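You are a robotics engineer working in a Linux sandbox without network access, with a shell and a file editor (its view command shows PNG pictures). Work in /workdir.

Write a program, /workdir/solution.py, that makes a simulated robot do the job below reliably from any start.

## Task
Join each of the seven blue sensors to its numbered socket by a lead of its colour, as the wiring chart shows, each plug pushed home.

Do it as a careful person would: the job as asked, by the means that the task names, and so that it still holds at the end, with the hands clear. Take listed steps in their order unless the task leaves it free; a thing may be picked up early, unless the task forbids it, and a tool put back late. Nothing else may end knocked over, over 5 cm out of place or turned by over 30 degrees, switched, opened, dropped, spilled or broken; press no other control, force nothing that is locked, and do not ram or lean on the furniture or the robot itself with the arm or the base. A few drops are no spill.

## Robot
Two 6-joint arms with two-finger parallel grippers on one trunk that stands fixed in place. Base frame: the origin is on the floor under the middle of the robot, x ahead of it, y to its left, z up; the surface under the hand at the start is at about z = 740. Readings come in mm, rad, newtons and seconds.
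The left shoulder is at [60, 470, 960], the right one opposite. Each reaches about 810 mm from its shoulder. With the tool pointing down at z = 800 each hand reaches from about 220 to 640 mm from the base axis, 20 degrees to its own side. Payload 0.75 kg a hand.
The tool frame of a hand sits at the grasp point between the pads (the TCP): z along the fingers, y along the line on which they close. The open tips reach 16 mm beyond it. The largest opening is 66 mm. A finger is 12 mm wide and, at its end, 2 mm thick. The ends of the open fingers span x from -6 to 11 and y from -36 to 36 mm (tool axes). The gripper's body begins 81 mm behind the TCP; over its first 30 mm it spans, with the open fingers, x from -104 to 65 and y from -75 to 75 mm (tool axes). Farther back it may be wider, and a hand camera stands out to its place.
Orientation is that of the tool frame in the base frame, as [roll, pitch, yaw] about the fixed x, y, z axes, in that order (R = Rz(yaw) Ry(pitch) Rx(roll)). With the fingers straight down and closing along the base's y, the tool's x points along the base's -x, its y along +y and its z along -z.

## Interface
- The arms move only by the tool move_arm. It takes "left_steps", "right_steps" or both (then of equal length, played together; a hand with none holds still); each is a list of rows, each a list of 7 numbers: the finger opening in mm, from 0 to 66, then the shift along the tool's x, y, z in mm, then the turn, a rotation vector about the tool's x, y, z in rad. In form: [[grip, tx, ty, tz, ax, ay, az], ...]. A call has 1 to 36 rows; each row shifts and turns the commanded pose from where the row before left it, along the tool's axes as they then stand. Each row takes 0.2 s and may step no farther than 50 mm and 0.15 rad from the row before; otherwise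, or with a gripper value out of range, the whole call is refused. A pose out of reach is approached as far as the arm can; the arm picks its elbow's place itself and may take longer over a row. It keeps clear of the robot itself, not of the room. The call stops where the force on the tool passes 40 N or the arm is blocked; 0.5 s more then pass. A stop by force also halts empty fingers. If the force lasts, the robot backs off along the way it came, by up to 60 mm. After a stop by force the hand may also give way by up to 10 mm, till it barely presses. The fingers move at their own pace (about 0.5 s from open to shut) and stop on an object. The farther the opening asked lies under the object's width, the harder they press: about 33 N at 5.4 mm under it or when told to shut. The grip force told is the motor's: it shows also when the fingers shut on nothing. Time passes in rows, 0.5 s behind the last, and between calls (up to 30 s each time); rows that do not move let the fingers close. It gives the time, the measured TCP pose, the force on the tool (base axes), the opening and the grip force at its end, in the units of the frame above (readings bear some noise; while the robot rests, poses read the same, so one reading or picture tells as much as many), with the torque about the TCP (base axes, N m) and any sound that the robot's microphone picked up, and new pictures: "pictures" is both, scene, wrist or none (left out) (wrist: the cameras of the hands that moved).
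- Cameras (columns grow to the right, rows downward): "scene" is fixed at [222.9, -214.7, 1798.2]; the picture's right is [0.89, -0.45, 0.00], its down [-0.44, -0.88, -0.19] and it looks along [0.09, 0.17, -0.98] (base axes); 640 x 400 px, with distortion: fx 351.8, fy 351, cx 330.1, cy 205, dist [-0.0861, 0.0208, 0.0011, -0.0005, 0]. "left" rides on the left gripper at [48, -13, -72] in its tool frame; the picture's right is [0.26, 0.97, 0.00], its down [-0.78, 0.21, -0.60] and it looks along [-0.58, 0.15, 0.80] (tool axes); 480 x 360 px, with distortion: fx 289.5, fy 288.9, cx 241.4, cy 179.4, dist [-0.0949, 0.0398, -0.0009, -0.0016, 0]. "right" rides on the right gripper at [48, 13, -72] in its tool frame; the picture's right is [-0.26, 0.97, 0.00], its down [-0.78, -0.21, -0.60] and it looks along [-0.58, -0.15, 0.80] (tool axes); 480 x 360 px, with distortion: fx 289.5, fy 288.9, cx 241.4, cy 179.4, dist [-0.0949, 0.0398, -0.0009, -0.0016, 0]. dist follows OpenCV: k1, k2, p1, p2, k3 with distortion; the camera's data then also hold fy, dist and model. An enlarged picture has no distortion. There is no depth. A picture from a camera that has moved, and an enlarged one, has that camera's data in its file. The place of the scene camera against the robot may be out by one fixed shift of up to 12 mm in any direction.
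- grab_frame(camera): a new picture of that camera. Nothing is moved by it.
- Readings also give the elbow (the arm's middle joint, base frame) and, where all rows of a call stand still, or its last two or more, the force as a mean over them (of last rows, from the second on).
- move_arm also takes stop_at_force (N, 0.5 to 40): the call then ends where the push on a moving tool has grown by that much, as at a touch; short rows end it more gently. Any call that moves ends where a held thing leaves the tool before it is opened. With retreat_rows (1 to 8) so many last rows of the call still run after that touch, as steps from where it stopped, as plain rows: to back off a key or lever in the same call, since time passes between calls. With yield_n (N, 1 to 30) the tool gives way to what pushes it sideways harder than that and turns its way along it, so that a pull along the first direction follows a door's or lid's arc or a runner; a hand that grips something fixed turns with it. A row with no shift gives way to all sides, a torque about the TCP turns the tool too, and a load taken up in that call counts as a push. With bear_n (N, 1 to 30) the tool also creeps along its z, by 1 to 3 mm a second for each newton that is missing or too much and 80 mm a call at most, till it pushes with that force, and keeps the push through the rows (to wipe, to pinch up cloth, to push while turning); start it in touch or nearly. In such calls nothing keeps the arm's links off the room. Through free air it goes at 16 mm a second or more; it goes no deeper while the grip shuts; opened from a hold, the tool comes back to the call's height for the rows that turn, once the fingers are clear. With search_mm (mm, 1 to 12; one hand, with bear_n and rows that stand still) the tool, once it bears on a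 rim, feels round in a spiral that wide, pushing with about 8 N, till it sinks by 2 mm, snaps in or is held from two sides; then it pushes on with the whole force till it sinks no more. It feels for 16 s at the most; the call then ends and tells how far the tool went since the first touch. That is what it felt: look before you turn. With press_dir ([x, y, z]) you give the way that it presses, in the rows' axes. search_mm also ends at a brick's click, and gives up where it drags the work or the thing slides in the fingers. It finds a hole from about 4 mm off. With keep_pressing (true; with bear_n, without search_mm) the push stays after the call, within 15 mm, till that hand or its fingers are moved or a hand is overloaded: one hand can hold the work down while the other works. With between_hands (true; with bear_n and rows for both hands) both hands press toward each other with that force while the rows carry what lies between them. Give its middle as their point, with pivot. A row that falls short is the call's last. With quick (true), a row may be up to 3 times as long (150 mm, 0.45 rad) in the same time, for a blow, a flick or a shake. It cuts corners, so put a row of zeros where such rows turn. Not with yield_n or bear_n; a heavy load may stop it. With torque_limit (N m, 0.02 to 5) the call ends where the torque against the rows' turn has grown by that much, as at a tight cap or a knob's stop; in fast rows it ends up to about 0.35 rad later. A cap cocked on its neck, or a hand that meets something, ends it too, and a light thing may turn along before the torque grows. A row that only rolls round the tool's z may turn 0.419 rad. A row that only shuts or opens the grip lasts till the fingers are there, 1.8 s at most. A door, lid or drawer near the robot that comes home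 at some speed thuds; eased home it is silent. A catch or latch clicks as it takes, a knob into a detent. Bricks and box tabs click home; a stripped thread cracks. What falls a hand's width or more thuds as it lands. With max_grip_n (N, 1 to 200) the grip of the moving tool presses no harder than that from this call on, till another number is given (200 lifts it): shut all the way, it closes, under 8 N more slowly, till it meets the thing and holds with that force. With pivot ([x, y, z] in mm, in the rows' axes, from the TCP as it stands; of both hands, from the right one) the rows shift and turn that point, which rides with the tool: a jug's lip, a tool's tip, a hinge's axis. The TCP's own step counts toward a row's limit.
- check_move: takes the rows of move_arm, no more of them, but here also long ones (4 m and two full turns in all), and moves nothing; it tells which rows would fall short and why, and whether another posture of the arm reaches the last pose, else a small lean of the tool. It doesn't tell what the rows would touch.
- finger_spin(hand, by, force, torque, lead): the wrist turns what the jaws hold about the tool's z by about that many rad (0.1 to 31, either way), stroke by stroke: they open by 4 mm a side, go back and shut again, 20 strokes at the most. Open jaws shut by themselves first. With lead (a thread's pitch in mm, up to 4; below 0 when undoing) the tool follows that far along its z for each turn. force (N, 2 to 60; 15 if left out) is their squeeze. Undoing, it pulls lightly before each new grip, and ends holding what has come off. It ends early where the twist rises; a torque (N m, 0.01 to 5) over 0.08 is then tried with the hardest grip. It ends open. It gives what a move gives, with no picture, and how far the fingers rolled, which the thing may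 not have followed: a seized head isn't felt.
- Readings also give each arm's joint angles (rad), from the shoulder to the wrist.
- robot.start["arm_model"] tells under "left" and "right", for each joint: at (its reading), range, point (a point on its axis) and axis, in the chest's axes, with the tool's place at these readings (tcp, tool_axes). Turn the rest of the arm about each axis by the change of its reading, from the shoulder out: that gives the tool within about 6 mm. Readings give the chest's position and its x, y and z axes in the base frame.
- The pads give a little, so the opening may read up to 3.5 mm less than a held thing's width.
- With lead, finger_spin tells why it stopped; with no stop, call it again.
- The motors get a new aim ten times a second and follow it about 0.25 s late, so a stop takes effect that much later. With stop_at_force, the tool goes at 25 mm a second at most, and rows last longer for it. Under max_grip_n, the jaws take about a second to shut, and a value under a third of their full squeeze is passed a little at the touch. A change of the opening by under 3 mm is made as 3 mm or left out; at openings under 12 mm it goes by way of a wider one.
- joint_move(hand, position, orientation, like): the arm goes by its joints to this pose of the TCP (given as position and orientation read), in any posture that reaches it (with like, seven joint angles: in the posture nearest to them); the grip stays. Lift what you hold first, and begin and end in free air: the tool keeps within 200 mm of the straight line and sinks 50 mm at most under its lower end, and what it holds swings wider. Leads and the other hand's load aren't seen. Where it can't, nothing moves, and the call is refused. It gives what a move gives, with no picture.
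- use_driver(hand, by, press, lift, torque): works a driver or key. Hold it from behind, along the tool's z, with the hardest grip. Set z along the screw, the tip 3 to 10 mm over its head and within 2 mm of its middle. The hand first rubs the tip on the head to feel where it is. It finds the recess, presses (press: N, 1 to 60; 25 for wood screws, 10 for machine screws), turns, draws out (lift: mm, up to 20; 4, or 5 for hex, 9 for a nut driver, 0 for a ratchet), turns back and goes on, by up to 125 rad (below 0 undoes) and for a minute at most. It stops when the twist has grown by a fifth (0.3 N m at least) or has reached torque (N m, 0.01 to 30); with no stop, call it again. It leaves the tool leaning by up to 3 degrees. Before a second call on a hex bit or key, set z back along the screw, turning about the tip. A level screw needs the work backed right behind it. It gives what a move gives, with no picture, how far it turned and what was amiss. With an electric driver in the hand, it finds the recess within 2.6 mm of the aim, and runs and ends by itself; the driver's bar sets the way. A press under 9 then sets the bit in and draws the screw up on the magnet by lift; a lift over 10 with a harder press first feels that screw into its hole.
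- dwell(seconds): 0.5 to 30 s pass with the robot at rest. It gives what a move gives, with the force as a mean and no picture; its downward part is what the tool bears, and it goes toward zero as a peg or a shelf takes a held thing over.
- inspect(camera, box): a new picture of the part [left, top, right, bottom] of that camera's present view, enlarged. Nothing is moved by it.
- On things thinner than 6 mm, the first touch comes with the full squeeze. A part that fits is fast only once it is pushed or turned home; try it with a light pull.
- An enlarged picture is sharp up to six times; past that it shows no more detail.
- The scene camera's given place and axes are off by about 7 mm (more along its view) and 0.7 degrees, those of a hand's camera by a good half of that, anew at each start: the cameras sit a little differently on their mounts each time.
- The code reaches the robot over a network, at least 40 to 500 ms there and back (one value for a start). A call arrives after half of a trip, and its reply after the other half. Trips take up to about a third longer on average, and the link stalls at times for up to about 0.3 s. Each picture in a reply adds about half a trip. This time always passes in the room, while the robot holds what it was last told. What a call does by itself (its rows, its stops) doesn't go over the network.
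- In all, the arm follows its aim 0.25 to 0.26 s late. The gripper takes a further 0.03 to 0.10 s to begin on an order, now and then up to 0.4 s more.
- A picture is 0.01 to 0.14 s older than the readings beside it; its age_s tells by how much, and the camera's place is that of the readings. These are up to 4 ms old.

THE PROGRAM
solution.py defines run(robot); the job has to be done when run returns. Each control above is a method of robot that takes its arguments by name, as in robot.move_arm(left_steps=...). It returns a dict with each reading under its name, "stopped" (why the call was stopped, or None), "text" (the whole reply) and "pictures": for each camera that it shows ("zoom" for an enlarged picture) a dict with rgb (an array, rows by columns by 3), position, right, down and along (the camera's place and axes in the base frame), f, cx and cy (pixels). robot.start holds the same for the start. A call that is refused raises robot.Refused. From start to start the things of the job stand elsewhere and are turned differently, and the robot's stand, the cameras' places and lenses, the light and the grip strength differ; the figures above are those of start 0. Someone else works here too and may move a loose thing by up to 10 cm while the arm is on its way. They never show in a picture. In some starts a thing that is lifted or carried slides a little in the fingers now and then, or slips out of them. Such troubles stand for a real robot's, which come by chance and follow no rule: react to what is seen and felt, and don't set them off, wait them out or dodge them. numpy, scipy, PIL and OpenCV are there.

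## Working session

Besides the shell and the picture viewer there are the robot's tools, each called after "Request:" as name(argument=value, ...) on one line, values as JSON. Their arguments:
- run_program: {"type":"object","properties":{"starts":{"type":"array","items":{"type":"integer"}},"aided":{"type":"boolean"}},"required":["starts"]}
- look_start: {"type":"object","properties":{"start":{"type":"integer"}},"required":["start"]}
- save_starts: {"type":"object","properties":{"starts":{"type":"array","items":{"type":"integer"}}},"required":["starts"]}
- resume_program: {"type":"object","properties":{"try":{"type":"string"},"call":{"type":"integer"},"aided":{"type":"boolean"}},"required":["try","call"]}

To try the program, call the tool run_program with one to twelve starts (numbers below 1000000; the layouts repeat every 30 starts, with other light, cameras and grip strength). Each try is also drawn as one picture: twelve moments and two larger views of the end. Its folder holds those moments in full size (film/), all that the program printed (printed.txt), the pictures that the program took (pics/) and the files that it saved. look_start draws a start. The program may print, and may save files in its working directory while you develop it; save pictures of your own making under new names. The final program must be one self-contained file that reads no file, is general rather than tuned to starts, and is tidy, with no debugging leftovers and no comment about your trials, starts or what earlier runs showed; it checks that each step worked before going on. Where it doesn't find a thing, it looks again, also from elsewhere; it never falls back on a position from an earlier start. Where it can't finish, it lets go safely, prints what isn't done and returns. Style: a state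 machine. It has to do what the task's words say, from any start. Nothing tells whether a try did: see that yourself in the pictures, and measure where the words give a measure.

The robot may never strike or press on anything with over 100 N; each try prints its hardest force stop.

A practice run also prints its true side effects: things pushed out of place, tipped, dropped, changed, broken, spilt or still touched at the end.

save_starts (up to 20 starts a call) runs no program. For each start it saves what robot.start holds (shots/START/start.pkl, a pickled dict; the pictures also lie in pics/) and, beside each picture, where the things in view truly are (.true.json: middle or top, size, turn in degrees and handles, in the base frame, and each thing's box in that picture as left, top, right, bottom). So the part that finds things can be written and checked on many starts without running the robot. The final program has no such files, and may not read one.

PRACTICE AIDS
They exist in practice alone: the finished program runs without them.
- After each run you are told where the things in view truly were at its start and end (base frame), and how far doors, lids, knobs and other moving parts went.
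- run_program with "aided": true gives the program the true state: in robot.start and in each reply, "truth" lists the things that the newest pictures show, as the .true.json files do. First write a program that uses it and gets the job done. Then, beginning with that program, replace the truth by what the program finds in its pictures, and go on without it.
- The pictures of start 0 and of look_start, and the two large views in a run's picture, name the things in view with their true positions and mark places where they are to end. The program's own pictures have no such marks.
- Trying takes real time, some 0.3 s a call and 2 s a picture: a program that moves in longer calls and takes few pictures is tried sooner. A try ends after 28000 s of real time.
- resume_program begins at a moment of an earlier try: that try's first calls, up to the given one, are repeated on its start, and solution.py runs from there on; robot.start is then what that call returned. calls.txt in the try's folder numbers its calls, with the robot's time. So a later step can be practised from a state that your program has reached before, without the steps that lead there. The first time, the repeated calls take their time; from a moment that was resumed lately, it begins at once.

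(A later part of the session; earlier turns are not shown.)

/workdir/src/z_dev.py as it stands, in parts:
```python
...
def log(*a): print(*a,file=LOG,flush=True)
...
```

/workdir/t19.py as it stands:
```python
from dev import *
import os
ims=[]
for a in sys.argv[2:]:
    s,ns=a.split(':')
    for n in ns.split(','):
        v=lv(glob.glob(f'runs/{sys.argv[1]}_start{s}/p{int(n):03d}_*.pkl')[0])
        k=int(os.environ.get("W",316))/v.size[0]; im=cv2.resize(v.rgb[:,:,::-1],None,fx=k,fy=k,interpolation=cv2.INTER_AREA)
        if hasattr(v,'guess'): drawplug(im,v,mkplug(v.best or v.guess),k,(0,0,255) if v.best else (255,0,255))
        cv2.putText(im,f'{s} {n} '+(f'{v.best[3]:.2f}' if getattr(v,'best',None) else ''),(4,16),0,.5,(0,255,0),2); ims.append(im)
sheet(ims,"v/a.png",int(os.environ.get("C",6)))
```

```bash
cd /workdir && cat src/h_pick.py src/i_hole.py; cat old/zz_slip.py
```

```text
# ---------------------------------------------------------------- taking a lead from the bench

LOOK_HEIGHT = 52.0  # from this far over its grip a hand looks at a lying plug


def awkwardness(q):
    """A cost for postures with the arm stretched, the wrist straight or a joint near its limit."""
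    if q is None:
        return np.inf
    room = np.minimum(q - JOINT_LOW, JOINT_HIGH - q)
    return (10 * max(0.9 - q[2], 0) ** 2 + 40 * max(0.55 - q[4], 0) ** 2
            + 100 * (np.maximum(0.15 - room, 0) ** 2).sum())


class Pick:
    """A way to take a lead from the bench."""

    def __init__(self, arm, grip, plug, play, angle, skew, tilt):
        self.arm, self.grip, self.plug, self.angle, self.skew, self.tilt = arm, grip, plug, angle, skew, tilt
        self.opening = (13.0 if grip is BY_PLUG else 5.0) + play + 16 * abs(skew)
        self.cost, self.entangled = 0.0, False

    def gripped(self):
        """The plug as the closing fingers will turn it."""
        place = np.r_[self.plug.at(self.grip.place)[:2], self.plug.at(31.0)[2]]
        axis = rot(2, self.skew) @ unit(self.plug.axis * [1, 1, 0])
        return Plug(self.plug.colour, place - self.grip.place * axis, axis)

    def pose(self, height=0.0):
        """The tool pose at a height on the way down to the grip."""
        plug = self.gripped()
        down = turn(self.tilt * plug.axis) @ -UP
        return moved(self.grip.pose(plug, down, self.angle, 10.5 if self.grip is BY_PLUG else 9.0), -height * down)

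    def finger_room(self, panel):
        """How far the open fingers stay from the panel on their way down."""
        finger = FINGER_BALLS[:, :3] + [0, self.opening / 2, 0]
        middles = np.stack([finger, finger * [1, -1, 1]])
        poses = [self.pose(height) for height in (0, 20, 40)]
        return min((panel.distance(p + middles @ R.T) - FINGER_BALLS[:, 3]).min() for p, R in poses)

    def clutter(self, survey):
        """A cost for what else would come between the fingers."""
        (p, R), plug, half = self.pose(), self.plug, self.opening / 2
        middle, ways = p + R @ [2.5, 0, 10], np.stack([unit(R[:, 0] * [1, 1, 0]), R[:, 1]])
        swept = lattice(middle, ways, (10, half + 4), (2, 1))
        beside = abs(np.cross(swept - plug.tip, plug.axis)[:, 2]) > (10 if self.grip is BY_PLUG else 6)
        covered = sum(survey.share(c, swept) * (beside | (c != plug.colour)) for c in COLOURS).mean()
        caught = (abs((survey.strands(plug) - middle[:2]) @ ways[:, :2].T) < [11, half + 1]).all(1).any()
        return 40 * covered + (7 if self.grip is BY_PLUG else 12) * caught


def best_pick(rig, survey, plug, arm, grip):
    """The cheapest way for an arm to take a lead with a grip at this plug, or None."""
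    best, least = None, np.inf
    angles = (55,) if grip is BY_PLUG else (80, 70, 58, 46)
    outward = unit(plug.tip - shoulder(arm.hand))
    options = itertools.product((17, 8), angles, (0, -15, 15, -30, 30, -42, 42), (0, -14, 14, -24, 24))
    costs = {way: np.subtract(way, (17, angles[0], 0, 0)) ** 2 @ [0.025, 0.004, 0.002, 0.008] for way in options}
    for (play, *turns), cost in sorted(costs.items(), key=lambda item: item[1]):
        if cost >= least:
            break
        pick = Pick(arm, grip, plug, play, *np.multiply(turns, DEGREE))
        q = arm.joints(pick.pose())
        cost += max(awkwardness(q), awkwardness(arm.joints(pick.pose(LOOK_HEIGHT))))
        cost += 6 * (cost < least and arm.joints(moved(pick.pose(), 12 * outward)) is None)
        if cost < least and (room := min(rig.clearance(arm, q), pick.finger_room(rig.panel) - 2)) > -3:
            pick.cost = cost + 0.1 * max(8 - room, 0) ** 2 + pick.clutter(survey)
            if pick.cost < least:
                best, least = pick, pick.cost
    return best


# ---------------------------------------------------------------- plugging and unplugging

TIP_BIAS = 1.7  # a held plug's tip lies this much farther from the hand than its outline suggests
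DETENT, SEATED = 7.0, 11.0  # how deep the tip goes till it meets the catch, and till it is home


def upright(held, tip, azimuth):
    """The tool pose, facing an azimuth, that stands a held plug on its tip at a place."""
    R = leaning(azimuth, np.arccos(-held.axis[2]), -np.sign(held.axis[0]))
    R = onto(R @ held.axis, UP) @ R
    return tip - R @ held.tip, R


class HoleWork:
    """The work of one hand at one hole of the panel, coming from an azimuth. The escort gives the other
    hand's goal for each distance by which the plug is short of the hole."""

    def __init__(self, rig, arm, hole, azimuth, escort):
        self.rig, self.arm, self.hole, self.azimuth, self.escort = rig, arm, hole, azimuth, escort
        self.place, self.ahead = rig.panel.holes[hole], heading(azimuth)
        self.touching = None  # the told pose at which the plug's tip is level with the hole's rim
        self.middle = None  # where the hole's middle was felt, from where it was seen

    def aim(self):
        """Looks where the hole lies for the arm as it now stands."""
        if view := self.rig.sight(self.arm):
            p, R = self.arm.camera
            self.place = p + R @ ((self.rig.panel.holes[self.hole] - view.p) @ view.R)

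    def miss(self, along=0.0):
        """How far a point of the held plug is from where it would be with the tip at the hole."""
        return self.arm.held.carried(self.arm.pose).at(along) - along * UP - self.place + TIP_BIAS * self.ahead

    @property
    def depth(self):
        return -self.miss()[2]

    def over(self, height, back):
        return upright(self.arm.held, self.place + height * UP - back * self.ahead, self.azimuth)

    def hover(self, height, back=0.0, speed=100):
        self.rig.go({self.arm: self.over(height, back), **self.escort(back)}, speed)

    def check_held(self):
        """Makes sure that the plug lies so in the fingers that it can be pushed home."""
        self.rig.measure_held(self.arm)
        held = self.arm.held
        free, angle = ([11, 0, 16] - held.tip) @ held.axis, np.arccos(-held.axis[2]) / DEGREE
        if held.score < 0.3 or free < SEATED + 0.5 or not 38 < angle < 76 or held.axis[0] > 0:
            raise Setback("the plug has shifted in the fingers")

    def run_up(self, back):
        """As much of a low run-up to the hole as there is room for."""
        while back > 20:
            q = self.arm.joints(self.over(14, back))
            if q is not None and self.rig.clearance(self.arm, q) > 4:
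                break
            back -= 10
        return back

    def insert(self):
        """Pecks lightly at the hole with the held plug till it enters, and then pushes it home. Each
        touch may shift the plug in the fingers, so it is measured anew for each peck. Finished leads
        lean over the sensors: coming in low pushes them aside, and backing off low frees the hand."""
        rig, arm = self.rig, self.arm
        spots = lattice(np.zeros(3), np.eye(3)[:2], (3.5, 3.5), (0.25, 0.25))
        near = np.linalg.norm(spots[:, None] - spots, axis=2) < 1.2
        chances = 1 / (1 + (spots ** 2).sum(1) / 2) ** 2.5
        hindered = self.hole >= 7
        run_ups = itertools.cycle((130, 70, 100, 35) if hindered else (70, 35, 100))
        for attempt in range(12):
            back = self.run_up(next(run_ups)) if hindered else 15
            if attempt:
                self.hover(32, 15)
                self.hover(40, min(back, 70))
            if hindered or not attempt:
                self.hover(130, back)
            arm.held.score = min(0.8 * arm.held.score, 0.5)
            self.check_held()
            if hindered:
                log("  sweep", back)  #D
                self.hover(14, back)
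                self.hover(11, -5, 60)
            target = spots[(near @ chances).argmax()]
            landed = self.peck(target)
            log("  peck", self.hole, target, landed)  #D
            hindered = landed[2] > 1 or np.linalg.norm((landed - target)[:2]) > 2.5 or attempt % 4 == 3
            if landed[2] < 2.5 and np.hypot(*landed[:2]) < 3.5:
                if not self.enters():
                    chances *= 1 - 0.6 * (np.linalg.norm((spots - landed)[:, :2], axis=1) < 1.2)
                elif self.push_home():
                    log("SEATED", self.hole, arm.hand, arm.held.colour, self.miss() @ rot(2, self.azimuth))  #D
                    return
                else:
                    hindered = True
                self.pull_out()
            snap(rig, arm, "fail")  #D
        raise Setback("the plug doesn't go home")

    def peck(self, target):
        """Tries the way down in the air first, and then lets the tip down on a spot near the hole.
        Returns where it has landed."""
        rig, arm = self.rig, self.arm
        self.hover(22)
        self.aim()
        self.hover(12, TIP_BIAS, 50)
        told = moved(arm.told, -4 * UP)
        rig.peck(arm, told)
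        self.aim()
        self.check_held()
        told, rig.heard = moved(told, target - self.miss() - 3.5 * UP), ""
        rig.peck(arm, told)
        landed = self.miss()
        self.touching, self.middle = moved(told, (3.5 - landed[2]) * UP), (target + landed) / 2
        return landed

    def bear(self, force, advance):
        """Pushes the plug with a force, expecting it to go so much deeper, and keeps the grip over the
        hole's middle, lest the plug jam. The elbow is left out of that: it sticks in so small a move."""
        arm = self.arm
        self.rig.press(arm, moved(self.touching, -min(self.depth + advance, 10.5) * UP), -force * UP)
        drift, tilt = (self.miss(31.0) - self.middle)[:2], np.cross(arm.held.carried(arm.pose).axis, UP)
        J, weights = jacobian(arm.hand, arm.q) * [1, 1, 0, 1, 1, 1], np.array([1, 1, 1, 25, 25, 8])
        change = np.linalg.lstsq(J * weights[:, None], np.r_[-drift, 0, tilt] * weights, rcond=None)[0]
        self.touching = nudged(self.touching, 0.8 * J @ change)
        log("    push", force, round(self.depth, 1), drift, np.degrees(arm.held.carried(arm.pose).axis[:2]), self.rig.heard)  #D

    def enters(self):
        for force, least in ((5, 1.6), (10, 4.2)):
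            self.bear(force, 2.0)
            if self.depth < least:
                return False
        return True

    def push_home(self):
        """Pushes harder and harder till the plug snaps in. One that sticks is gripped anew."""
        for attempt in range(2):
            for force in (5, 10, 14, 17, 20, 23)[0 if attempt else 2:]:
                self.bear(force, 0.8)
                if "snap" in self.rig.heard:
                    self.bear(min(force + 2, 20), 0.0)
                    break
            self.rig.press(self.arm, moved(self.touching, -self.depth * UP), 2 * UP)
            if "snap" in self.rig.heard:
                return True
            snap(self.rig, self.arm, "fail")  #D
            self.grip_standing(self.arm.held.colour, min(self.depth, DETENT))
        return False

    def standing(self, colour, depth):
        """A plug that stands in the hole, and the tool pose that grips it."""
        plug = Plug(colour, self.place - depth * UP - TIP_BIAS * self.ahead, UP)
        return plug, BY_PLUG.pose(plug, self.ahead, 57 * DEGREE, 5.0)

    def grip_standing(self, colour, depth):
        rig, arm = self.rig, self.arm
        plug, pose = self.standing(colour, depth)
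        rig.set_fingers(arm, 22)
        rig.go({arm: moved(pose, 6 * UP)}, 50)
        rig.go({arm: pose}, 50)
        rig.settle(arm, pose, (1.0, 1.2), tries=4)
        rig.shut_on(arm, BY_PLUG, plug, gently=True)
        sinking = np.linalg.solve(jacobian(arm.hand, arm.q), np.r_[-5 * UP, 0, 0, 0])
        self.touching = moved(forward(arm.hand, arm.led(arm.q, sinking)), depth * UP)
        self.middle = self.miss(31.0)

    def pull_out(self):
        """Pulls harder and harder till the plug is out: a plain lift would cant it in the hole."""
        pops = self.rig.pops
        for force in (-8, -14, -20, -26, -32):
            if self.depth > 1.6:
                self.bear(force, -2.0)
        self.rig.pops = pops
        if self.depth > 1.6:
            raise Setback("the plug doesn't come out")

    def unplug(self, colour):
        """Takes a seated plug out of the hole. Returns False if there is none."""
        rig, arm = self.rig, self.arm
        pose = self.standing(colour, SEATED)[1]
        arm.opening = 8.0
        rig.travel(arm, moved(pose, 70 * UP - 120 * pose[1][:, 2]))
        rig.go({arm: moved(pose, -45 * pose[1][:, 2])}, 100)
        self.aim()
        try:
            self.grip_standing(colour, SEATED)
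        except Setback:
            if arm.adrift:
                raise
            rig.let_go(arm, 110)
            return False
        self.pull_out()
        self.hover(100, 0, 60)
        rig.measure_held(arm)
        return True
MODES=['hand_over','socket','sensor','helper','hang','socket','hand_over']
def _due(mode):
    job=G['job']; n=len(job.done)
    if 'plan' not in G:
        r=np.random.default_rng(int(abs(np.array(G['spy'].start['left_position'])@[1e3,1e2,10]))); a,b=r.choice(7,2,replace=False)
        G['plan']={int(r.integers(1,4)):MODES[a],int(r.integers(4,7)):MODES[b]}; log('PLAN',G['plan']); print('TEST',G['plan'])
    if G['plan'].get(n)==mode: del G['plan'][n]; return True
def _drop(rig,arm):
    g=arm.grip; rig.set_fingers(arm,30); rig.call("dwell",seconds=1.0); log("NOTE TEST SLIP"); rig.set_fingers(arm,0,g)
_take=Job.take
def take(self,arm,grip,guess,az,angle,reaches):
    if self.half_done and _due('hand_over'): _drop(self.rig,self.helper)
    if not self.half_done and _due('hang'): _drop(self.rig,self.keeper)
    return _take(self,arm,grip,guess,az,angle,reaches)
Job.take=take
_peck=HoleWork.peck
def peck(self,target):
    if _due('socket' if self.hole<7 else 'sensor'): _drop(self.rig,self.arm)
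    if self.hole>=7 and _due('helper'): _drop(self.rig,self.rig.other(self.arm))
    return _peck(self,target)
HoleWork.peck=peck
```

```bash
cd /workdir && W=460 C=4 python3 t19.py 060 215:106,116,117,118,119,124,125,126,127,128,129,130
```

```text
Traceback (most recent call last):
  File "/workdir/t19.py", line 7, in <module>
    v=lv(glob.glob(f'runs/{sys.argv[1]}_start{s}/p{int(n):03d}_*.pkl')[0])
         ~~~~~~~~~~~~~~~~~~~~~~~~~~~~~~~~~~~~~~~~~~~~~~~~~~~~~~~~~~~~~^^^
IndexError: list index out of range
```

View /workdir/v/a.png

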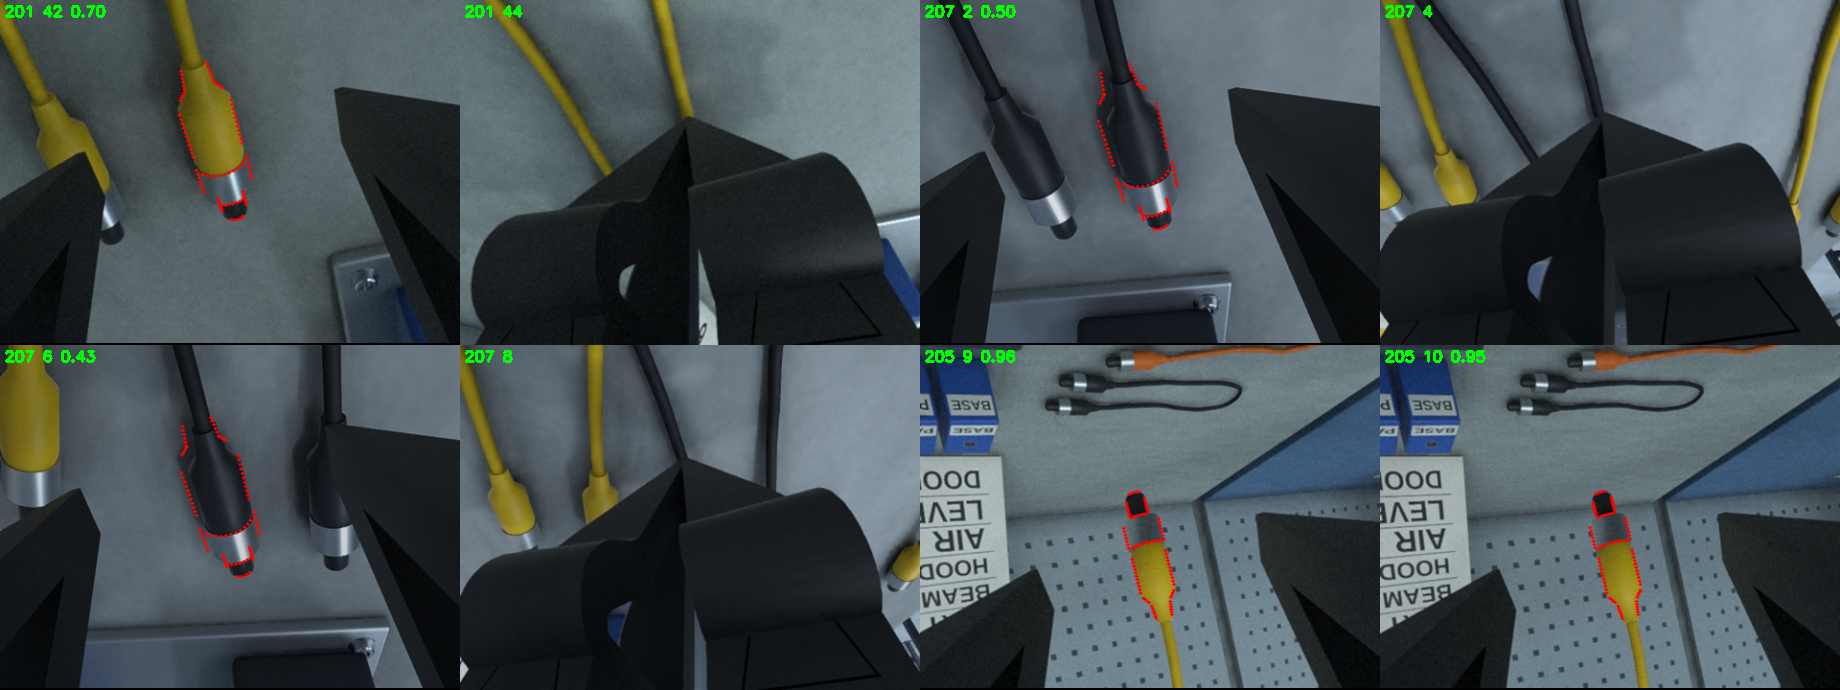

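```bash
cd /workdir && ls runs/060_start215 | tail -60 | tr '\n' ' '; cat t19.py; cat src/z_dev.py; awk '/== plug_socket t1073/,/== give_up/' runs/060_start215/log.txt | grep -v cand | head -120
```

```text
p098_plug.pkl p099_plug.pkl p100_plug.pkl p101_plug.pkl p102_plug.pkl p103_plug.pkl p104_plug.pkl p105_x.pkl p106_x.pkl p107_plug.pkl p108_t.pkl p109_plug.pkl p110_plug.pkl p111_plug.pkl p112_plug.pkl p113_plug.pkl p114_plug.pkl p115_plug.pkl p116_x.pkl p117_x.pkl p118_x.pkl p119_plug.pkl p120_plug.pkl p121_plug.pkl p122_x.pkl p123_x.pkl p124_x.pkl p126_plug.pkl p127_x.pkl p128_x.pkl p129_x.pkl p130_x.pkl p131_x.pkl p132_x.pkl p133_x.pkl p134_x.pkl p135_x.pkl p136_x.pkl p137_x.pkl p138_x.pkl p139_x.pkl p140_x.pkl p141_x.pkl p142_x.pkl p143_x.pkl p144_x.pkl p145_x.pkl p146_x.pkl p147_x.pkl p148_x.pkl p149_s.pkl pics printed.txt s001.jpg s023.jpg s043.jpg s061.jpg s086.jpg s125.jpg solution.py from dev import *
import os
ims=[]
for a in sys.argv[2:]:
    s,ns=a.split(':')
    for n in ns.split(','):
        v=lv(glob.glob(f'runs/{sys.argv[1]}_start{s}/p{int(n):03d}_*.pkl')[0])
        k=int(os.environ.get("W",316))/v.size[0]; im=cv2.resize(v.rgb[:,:,::-1],None,fx=k,fy=k,interpolation=cv2.INTER_AREA)
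        if hasattr(v,'guess'): drawplug(im,v,mkplug(v.best or v.guess),k,(0,0,255) if v.best else (255,0,255))
        cv2.putText(im,f'{s} {n} '+(f'{v.best[3]:.2f}' if getattr(v,'best',None) else ''),(4,16),0,.5,(0,255,0),2); ims.append(im)
sheet(ims,"v/a.png",int(os.environ.get("C",6)))


import pickle, traceback, time
np.set_printoptions(precision=1,suppress=True,linewidth=200,formatter={'float':lambda v:f'{v:.2f}' if abs(v)<1.5 else f'{v:.1f}'})
LOG=open('log.txt','w'); DEG=np.r_[1,1,1,57.3,57.3,57.3]; G={'n':0,'clock':0,'calls':0}
def log(*a): print(*a,file=LOG,flush=True)
def now(): return f"t{G['clock']:.0f}#{G['calls']}"
def dump(name,view,**kw):
    G['n']+=1; d={k:v for k,v in view.__dict__.items() if k in ('p','R','f','c','dist','size')}; d['rgb']=cv2.imencode('.png',view.rgb)[1]; d.update(kw)
    rig=G['job'].rig; pickle.dump((name,'',d,rig.panel.__dict__ if rig.panel else None),open(f"p{G['n']:03d}_{name}.pkl",'wb'))
def pl(p): return p and (p.colour,p.tip,p.axis,p.score)
def keep(view,guess,best,light): dump('plug',view,guess=pl(guess),best=pl(best),light=light); log(f"   p{G['n']:03d}")
def keepsight(view,d,ok,arm):
    if G.get('full') or not ok: dump('sight',view,d=d); log(f"   p{G['n']:03d}")
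def keepsurvey(S,best):
    k=best[-1] if len(best)>1 else None; log('survey',round(best[0],1),f"s{G['n']+1:03d}",' '.join(f'{p.colour[0]}{p.score:.2f}' for p in S.plugs))
    im=np.clip(S.rgb[:,:,::-1]*(130/np.median(S.rgb)),0,255).astype(np.uint8).copy()
    for p in S.plugs: cv2.circle(im,tuple((p.at(0.)[:2]-S.low).astype(int).tolist()),5,(0,0,255) if k and p is k.plug else (255,0,0),2)
    G['n']+=1; cv2.imwrite(f"s{G['n']:03d}.jpg",im.transpose(1,0,2)[::-1,::-1])
def snap(rig,arm,name):
    if G.get('full') or name=='fail': dump(name,rig.picture(arm),best=pl(arm.held.carried(arm.pose)) if arm.held else None)
def overview(rig,force=False):
    if True: dump('s',rig.close_up(None,rig.panel.world([-50,0,850]),230))
def setback(job,e):
    log('SETBACK',e,'|',*[f'{a.hand[0]} {a.pose[0].round()} {a.gap}' for a in job.rig.arms]); rig=job.rig
    if rig.panel:
        dump('x',rig.picture())
        for a in rig.arms:
            if not a.parked: dump('x',rig.picture(a))
    log(f"   p{G['n']:03d}")
class Spy:
    def __init__(s,robot): s.r=robot; s.start=robot.start; s.Refused=robot.Refused
    def __getattr__(s,name):
        def f(**kw):
            r=getattr(s.r,name)(**kw); G['calls']+=1; G['clock']=r.get('clock',G['clock'])
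            extra=[l for l in r.get('text','').split('\n') if l and not l.startswith(('left','right','chest','clock','stops so','new pic','enlarged','heard: snap'))]
            if name not in ('inspect','grab_frame') and (r['stopped'] or extra): log('NOTE',now(),name,r['stopped'],extra)
            return r
        return f
class Pk(pickle.Pickler):
    def persistent_id(s,o):
        if isinstance(o,Spy): return 'SPY'
        if o is BY_PLUG: return 'BY_PLUG'
        if o is BY_CABLE: return 'BY_CABLE'
        if isinstance(o,type) and globals().get(o.__name__) is o and o.__module__==__name__: return o.__name__
        if isinstance(o,np.ndarray) and o.size>50000: return 'NONE'
class Up(pickle.Unpickler):
    def persistent_load(s,k): return G['spy'] if k=='SPY' else None if k=='NONE' else globals()[k]
def checkpoint(job,state):
    log('==',state,now()); Pk(open(f"c{G['calls']:04d}_{state}.ck",'wb')).dump((job,state,G['n'],G['calls']))
def run(robot):
    t=time.time(); G['spy']=Spy(robot); G['full']=FULL; state='find_panel'
    if RESUME:
        import io,base64
        job,state,G['n'],G['calls']=Up(io.BytesIO(base64.b64decode(RESUME))).load()
    else: job=Job(G['spy'])
    G['job']=job
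    try: job.run(state)
    except Exception as e:
        log(traceback.format_exc()); print('EXC',repr(e))
        for a in job.rig.arms: log(a.hand,a.pose[0],a.q,a.gap); dump('end',job.rig.picture(a))
    overview(job.rig,True); print('done',job.done,now(),round(time.time()-t))
== plug_socket t1073#556
   p104
held right 13.2 [29.3 0.46 21.7] [-0.85 -0.01 -0.53] 0.69
NOTE t1089#563 move_arm None ['heard: thud']
NOTE TEST SLIP
SETBACK the right hand doesn't hold the lead | l [-145.0 241.0 1086.0] 27.8 r [353.0 -234.0 945.0] 0.0
   p106
== recover t1092#567
== unplug t1095#569
sight right 103 [0.15 0.23 -0.79 0.24 -0.21 0.01]
shut right 13.2 [28.5 -0.34 22.0] [-0.84 -0.01 -0.55]
    push -8 10.5 [-0.13 0.05] [-0.02 -0.07] heard: snapheard: thud
    push -14 8.3 [0.10 -0.01] [0.31 -0.59] heard: snapheard: thud
    push -20 3.8 [1.20 1.12] [0.75 -1.32] heard: snapheard: thud
NOTE t1123#587 move_arm None ['heard: pop']
    push -26 -18.0 [5.4 7.2] [-1.32 -2.2] heard: snapheard: thudheard: pop
   p107
held right 13.2 [29.7 0.47 20.3] [-0.88 -0.00 -0.48] 0.77
== hang_lead t1125#589
== take_hanging t1141#593
take 0.0 [0.00 -1.00 0.00]
   p109
   p110
watch t1151#598 [366.2 -131.6 808.6] [0.01 -0.27 0.96] 0.33 [37.0 -129.1 -462.7]
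   p111
watch t1155#600 [364.4 -122.4 815.6] [-0.06 0.11 0.99] 0.48 [35.0 -120.0 -455.9]
   p112
   p113
watch t1168#604 [373.4 -29.9 953.5] [0.14 0.25 0.96] 0.44 [44.2 -27.3 -318.3]
   p114
watch t1171#606 [365.0 -126.7 812.4] [-0.05 0.03 1.00] 0.42 [35.8 -124.1 -459.3]
   p115
watch t1178#608 [364.7 -124.8 814.1] [-0.06 0.10 0.99] 0.44 [35.4 -122.2 -457.8]
NOTE t1184#609 move_arm stopped in row 13 (left hand): the force on the tool passed its limit at 40 N (the readings are from after the stop); the commanded pose is now the measured one ['stopped in row 13 (left hand): the force on the tool passed its limit at 40 N (the readings are from after the stop); the commanded pose is now the measured one']
SETBACK the arm was stopped (stopped in row 13 (left hand): the force on the tool passed its limit at 40 N (the readings are from after the stop); the commanded pose is now the measured one) | l [358.0 -49.0 855.0] 43.5 r [329.0 -3.0 1272.0] 13.2
   p118
== recover t1184#612
== hang_lead t1188#614
== take_hanging t1193#615
take 0.0 [0.00 -1.00 0.00]
   p119
   p120
watch t1197#619 [364.6 -121.1 817.0] [-0.05 0.20 0.98] 0.29 [34.2 -118.4 -454.7]
   p121
watch t1200#621 [364.9 -122.9 815.5] [-0.04 0.14 0.99] 0.4 [34.4 -120.2 -455.6]
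NOTE t1206#622 move_arm stopped in row 14 (left hand): the force on the tool passed its limit at 40 N (the readings are from after the stop); the commanded pose is now the measured one ['stopped in row 14 (left hand): the force on the tool passed its limit at 40 N (the readings are from after the stop); the commanded pose is now the measured one']
SETBACK the arm was stopped (stopped in row 14 (left hand): the force on the tool passed its limit at 40 N (the readings are from after the stop); the commanded pose is now the measured one) | l [359.0 -45.0 855.0] 43.5 r [331.0 -3.0 1271.0] 13.2
   p124
== recover t1206#625
== lay_down t1210#627
== choose_lead t1231#635
leads b2 o2 y2
survey 11.0 s125 y0.94 o0.89 b0.88 b0.87 y0.84 o0.80 b0.58 y0.57 b0.50 b0.50 o0.48 o0.48 y0.47 y0.47 b0.46 b0.44 b0.42 b0.39 b0.39 y0.36 y0.35 o0.33
CHOSE 4 right 11.0 11.0  left 66.0 orange [394.7 -98.6 747.2] [80.0 0.00 -24.0] 13 3
== pick_up t1245#646
   p126
NOTE t1290#659 move_arm stopped in row 1 (left hand): the force on the tool passed its limit at 40 N (the readings are from after the stop); the commanded pose is now the measured one ['stopped in row 1 (left hand): the force on the tool passed its limit at 40 N (the readings are from after the stop); the commanded pose is now the measured one']
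SETBACK the arm was stopped (stopped in row 1 (left hand): the force on the tool passed its limit at 40 N (the readings are from after the stop); the commanded pose is now the measured one) | l [427.0 -47.0 773.0] 12.2 r [-137.0 -248.0 1086.0] 28.1
   p128
== recover t1290#661
NOTE t1294#662 move_arm stopped in row 12 (left hand): the force on the tool passed its limit at 40 N (the readings are from after the stop); the commanded pose is now the measured one ['stopped in row 12 (left hand): the force on the tool passed its limit at 40 N (the readings are from after the stop); the commanded pose is now the measured one']
SETBACK the arm was stopped (stopped in row 12 (left hand): the force on the tool passed its limit at 40 N (the readings are from after the stop); the commanded pose is now the measured one) | l [429.0 -39.0 859.0] 13.8 r [-137.0 -248.0 1086.0] 28.1
   p130
== recover t1294#664
NOTE t1296#665 move_arm stopped in row 6 (left hand): the force on the tool passed its limit at 40 N (the readings are from after the stop); the commanded pose is now the measured one ['stopped in row 6 (left hand): the force on the tool passed its limit at 40 N (the readings are from after the stop); the commanded pose is now the measured one']
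SETBACK the arm was stopped (stopped in row 6 (left hand): the force on the tool passed its limit at 40 N (the readings are from after the stop); the commanded pose is now the measured one) | l [428.0 -34.0 862.0] 13.8 r [-137.0 -248.0 1086.0] 28.1
   p132
== recover t1296#667
NOTE t1298#668 move_arm stopped in row 5 (left hand): the force on the tool passed its limit at 40 N (the readings are from after the stop); the commanded pose is now the measured one ['stopped in row 5 (left hand): the force on the tool passed its limit at 40 N (the readings are from after the stop); the commanded pose is now the measured one']
SETBACK the arm was stopped (stopped in row 5 (left hand): the force on the tool passed its limit at 40 N (the readings are from after the stop); the commanded pose is now the measured one) | l [427.0 -30.0 861.0] 13.8 r [-137.0 -248.0 1086.0] 28.1
   p134
== recover t1298#670
NOTE t1300#671 move_arm stopped in row 5 (left hand): the force on the tool passed its limit at 40 N (the readings are from after the stop); the commanded pose is now the measured one ['stopped in row 5 (left hand): the force on the tool passed its limit at 40 N (the readings are from after the stop); the commanded pose is now the measured one']
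SETBACK the arm was stopped (stopped in row 5 (left hand): the force on the tool passed its limit at 40 N (the readings are from after the stop); the commanded pose is now the measured one) | l [425.0 -25.0 859.0] 13.8 r [-137.0 -248.0 1086.0] 28.1
   p136
== recover t1300#673
NOTE t1303#674 move_arm stopped in row 5 (left hand): the force on the tool passed its limit at 40 N (the readings are from after the stop); the commanded pose is now the measured one ['stopped in row 5 (left hand): the force on the tool passed its limit at 40 N (the readings are from after the stop); the commanded pose is now the measured one']
SETBACK the arm was stopped (stopped in row 5 (left hand): the force on the tool passed its limit at 40 N (the readings are from after the stop); the commanded pose is now the measured one) | l [424.0 -21.0 861.0] 13.8 r [-137.0 -248.0 1086.0] 28.1
   p138
== recover t1303#676
NOTE t1305#677 move_arm stopped in row 5 (left hand): the force on the tool passed its limit at 40 N (the readings are from after the stop); the commanded pose is now the measured one ['stopped in row 5 (left hand): the force on the tool passed its limit at 40 N (the readings are from after the stop); the commanded pose is now the measured one']
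SETBACK the arm was stopped (stopped in row 5 (left hand): the force on the tool passed its limit at 40 N (the readings are from after the stop); the commanded pose is now the measured one) | l [422.0 -17.0 860.0] 13.8 r [-137.0 -248.0 1086.0] 28.1
   p140
== recover t1305#679
NOTE t1307#680 move_arm stopped in row 5 (left hand): the force on the tool passed its limit at 40 N (the readings are from after the stop); the commanded pose is now the measured one ['stopped in row 5 (left hand): the force on the tool passed its limit at 40 N (the readings are from after the stop); the commanded pose is now the measured one']
SETBACK the arm was stopped (stopped in row 5 (left hand): the force on the tool passed its limit at 40 N (the readings are from after the stop); the commanded pose is now the measured one) | l [419.0 -13.0 859.0] 13.8 r [-137.0 -248.0 1086.0] 28.1
   p142
== recover t1307#682
NOTE t1309#683 move_arm stopped in row 5 (left hand): the force on the tool passed its limit at 40 N (the readings are from after the stop); the commanded pose is now the measured one ['stopped in row 5 (left hand): the force on the tool passed its limit at 40 N (the readings are from after the stop); the commanded pose is now the measured one']
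SETBACK the arm was stopped (stopped in row 5 (left hand): the force on the tool passed its limit at 40 N (the readings are from after the stop); the commanded pose is now the measured one) | l [416.0 -9.0 858.0] 13.8 r [-137.0 -248.0 1086.0] 28.1
   p144
== recover t1309#685
NOTE t1311#686 move_arm stopped in row 5 (left hand): the force on the tool passed its limit at 40 N (the readings are from after the stop); the commanded pose is now the measured one ['stopped in row 5 (left hand): the force on the tool passed its limit at 40 N (the readings are from after the stop); the commanded pose is now the measured one']
SETBACK the arm was stopped (stopped in row 5 (left hand): the force on the tool passed its limit at 40 N (the readings are from after the stop); the commanded pose is now the measured one) | l [414.0 -3.0 855.0] 13.8 r [-137.0 -248.0 1086.0] 28.1
   p146
== recover t1311#688
NOTE t1313#689 move_arm stopped in row 5 (left hand): the force on the tool passed its limit at 40 N (the readings are from after the stop); the commanded pose is now the measured one ['stopped in row 5 (left hand): the force on the tool passed its limit at 40 N (the readings are from after the stop); the commanded pose is now the measured one']
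SETBACK the arm was stopped (stopped in row 5 (left hand): the force on the tool passed its limit at 40 N (the readings are from after the stop); the commanded pose is now the measured one) | l [411.0 1.00 856.0] 13.8 r [-137.0 -248.0 1086.0] 28.1
   p148
== give_up t1313#691
```

```bash
cd /workdir && W=460 C=4 python3 t19.py 060 215:108,109,110,113,115,116,117,126,127,128,130,149
```

```text
(no output)
```

View /workdir/v/a.png

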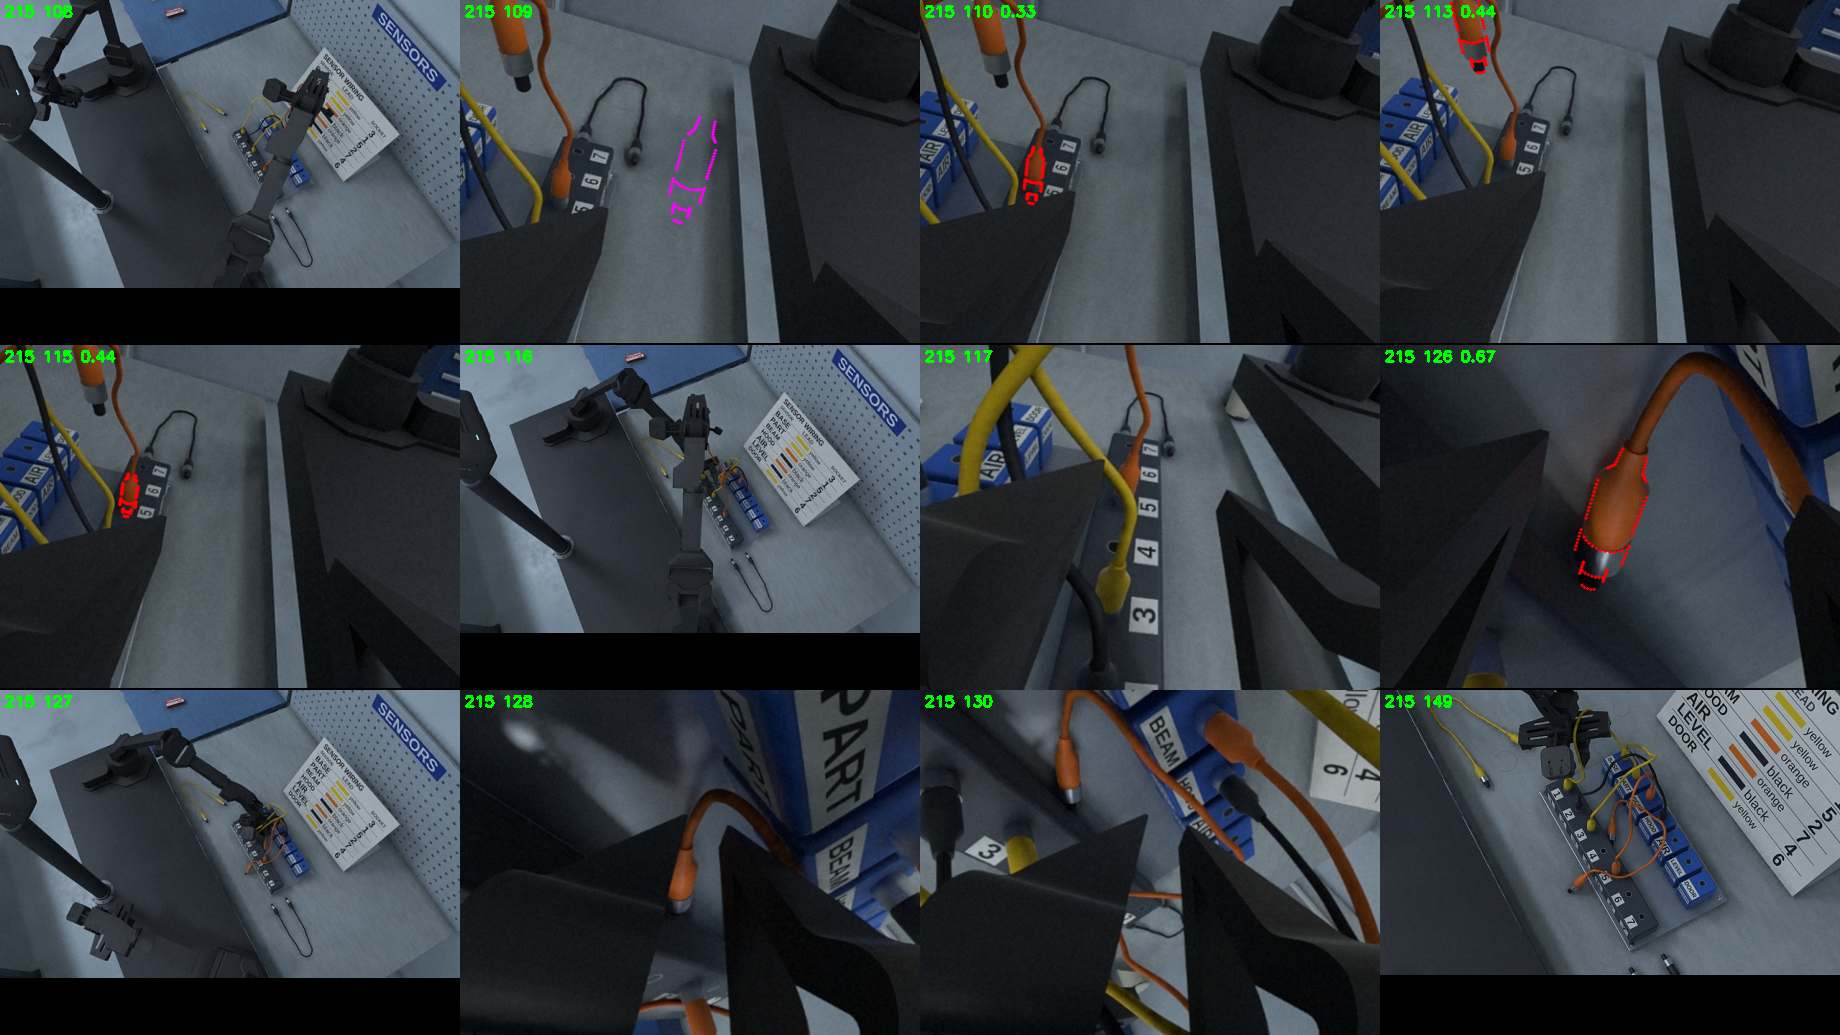

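```bash
cd /workdir && cat > t40.py <<'E'
import glob,re,sys,numpy as np,collections
rows=collections.defaultdict(list)
for f in sorted(glob.glob('runs/0[4-6]*_start*/log.txt')):
    if int(f[5:8])<int(sys.argv[1]): continue
    L=open(f).read().split('\n'); grip={}; st=None; last=None; prev=None
    for l in L:
        if l.startswith('== '): prev=st; st=l.split()[1]
        m=re.match(r'watch \S+ \[(.*?)\] \[(.*?)\] (\S+) \[(.*?)\]',l)
        if m and st=='take_hanging': last=(np.array(m[4].split(),float),float(m[3]))
        if l.startswith('shut'):
            w=l.split(); h=w[1]; g=float(w[2])
            if st=='take_hanging' and last is not None:
                o='left' if h=='right' else 'right'
                rows[(o,'plug' if grip.get(o,0)>9 else 'cable', 'takes plug' if g>9 else 'takes cable')].append((f[5:-8],last[0]))
            grip[h]=g; last=None
for k,v in rows.items():
    a=np.array([x[1] for x in v]); print(k,len(a),np.median(a,0),a.std(0).round(),a.min(0),a.max(0))
    if k[1]=='plug':
        for x in v[-14:]: print('   ',*x)
E
python3 t40.py 45; grep -n "^SIDE\|^CABLE_LENGTH\|^def leaning" -A4 src/a_geom.py src/c_plug.py src/d_survey.py | head -40
```

```text
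('left', 'cable', 'takes plug') 197 [  40.6   -8.3 -317.3] [6. 7. 6.] [   4.3  -46.9 -333.3] [  52.4   18.9 -287.8]
('right', 'plug', 'takes cable') 125 [ -60.4   34.4 -336.9] [ 7. 14.  9.] [ -71.7  -14.1 -348.9] [ -29.6   58.1 -281.8]
    060_start213 [ -55.4   26.6 -336.6]
    060_start216 [ -71.7   -6.1 -342.1]
    060_start218 [ -67.8    5.3 -326.3]
    060_start218 [ -58.2   29.1 -334.6]
    060_start219 [ -53.2   39.3 -335. ]
    060_start219 [ -65.6   41.4 -342.5]
    060_start219 [ -59.7   11.8 -313.5]
    060_start219 [ -59.5   44.  -337.5]
    060_start222 [ -59.3   -7.1 -323.3]
    060_start222 [ -56.7   30.9 -333.7]
    060_start225 [ -57.2   26.3 -336.2]
    060_start225 [ -58.3   28.1 -336.8]
    060_start225 [ -62.6   19.1 -318.1]
    060_start226 [ -67.1    9.  -328.8]
('right', 'cable', 'takes plug') 84 [  41.5    7.6 -324.3] [4. 4. 3.] [  19.7    -0.87 -334.3 ] [  44.9   18.  -320.2]
('left', 'plug', 'takes cable') 61 [ -57.1  -38.9 -330.7] [10. 13.  5.] [ -66.9  -57.1 -341. ] [ -24.2    9.  -318.8]
    059_start203 [ -61.2  -38.7 -337.3]
    059_start204 [ -61.5  -40.8 -335.2]
    059_start206 [ -56.7  -32.4 -324.4]
    059_start206 [ -56.8  -30.8 -321.4]
    059_start207 [ -51.1  -38.3 -318.8]
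    059_start207 [ -35.9  -51.8 -331.2]
    059_start207 [ -56.2  -36.2 -336.2]
    059_start209 [ -61.1  -38.8 -336.7]
    059_start209 [ -32.8  -54.4 -328.9]
    060_start218 [ -58.6  -43.3 -336.1]
    060_start218 [ -63.2  -45.6 -337. ]
    060_start218 [ -65.     9.  -337.6]
    060_start222 [ -66.9   -2.5 -338.4]
    060_start226 [ -63.8  -40.  -336.6]
('left', 'plug', 'takes plug') 15 [ -62.   -31.6 -331.4] [10. 16.  6.] [ -71.5  -55.8 -338.2] [ -30.    -7.1 -313. ]
    046_start75 [ -49.6  -49.  -338.2]
    046_start77 [ -62.   -22.4 -325.7]
    046_start77 [ -55.5  -38.  -323.3]
    048_start91 [ -64.5  -51.5 -331.9]
    049_start111 [ -64.1  -31.6 -331.4]
    049_start116 [ -70.    -8.1 -332.6]
    058_start1025 [ -30.   -55.8 -332.3]
    058_start1025 [ -46.9   -7.1 -313. ]
    058_start1027 [ -71.5  -17.6 -334. ]
    058_start157 [ -69.1  -16.9 -330.8]
    058_start187 [ -61.2  -32.8 -329.9]
    059_start203 [ -64.8  -24.2 -329.4]
    059_start211 [ -64.2  -49.9 -336.7]
    060_start225 [ -61.9  -25.  -328.1]
('right', 'plug', 'takes plug') 1 [ -67.8   17.2 -335.8] [0. 0. 0.] [ -67.8   17.2 -335.8] [ -67.8   17.2 -335.8]
    046_start74 [ -67.8   17.2 -335.8]
('right', 'cable', 'takes cable') 4 [  40.3     9.65 -329.95] [1. 3. 3.] [  38.7    4.7 -330.2] [  41.5   12.4 -323.5]
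src/a_geom.py:12:SIDE = {"left": -1, "right": 1}
src/a_geom.py-13-UP = np.array([0.0, 0.0, 1.0])
src/a_geom.py-14-TABLE = 740.0
src/a_geom.py-15-DEGREE = np.pi / 180
src/a_geom.py-16-
--
src/a_geom.py:50:def leaning(azimuth, lean, side=1):
src/a_geom.py-51-    """Tool axes with the fingers leaning from straight down toward an azimuth.
src/a_geom.py-52-    With side 1 the hand camera is on the underside, with -1 on the upper side."""
src/a_geom.py-53-    h = heading(azimuth)
src/a_geom.py-54-    z = np.sin(lean) * h - np.cos(lean) * UP
--
src/d_survey.py:5:CABLE_LENGTH = 370.0
src/d_survey.py-6-
src/d_survey.py-7-
src/d_survey.py-8-def stitch(views, points):
src/d_survey.py-9-    """The colours that a set of pictures shows at these points, and where they show any."""
```

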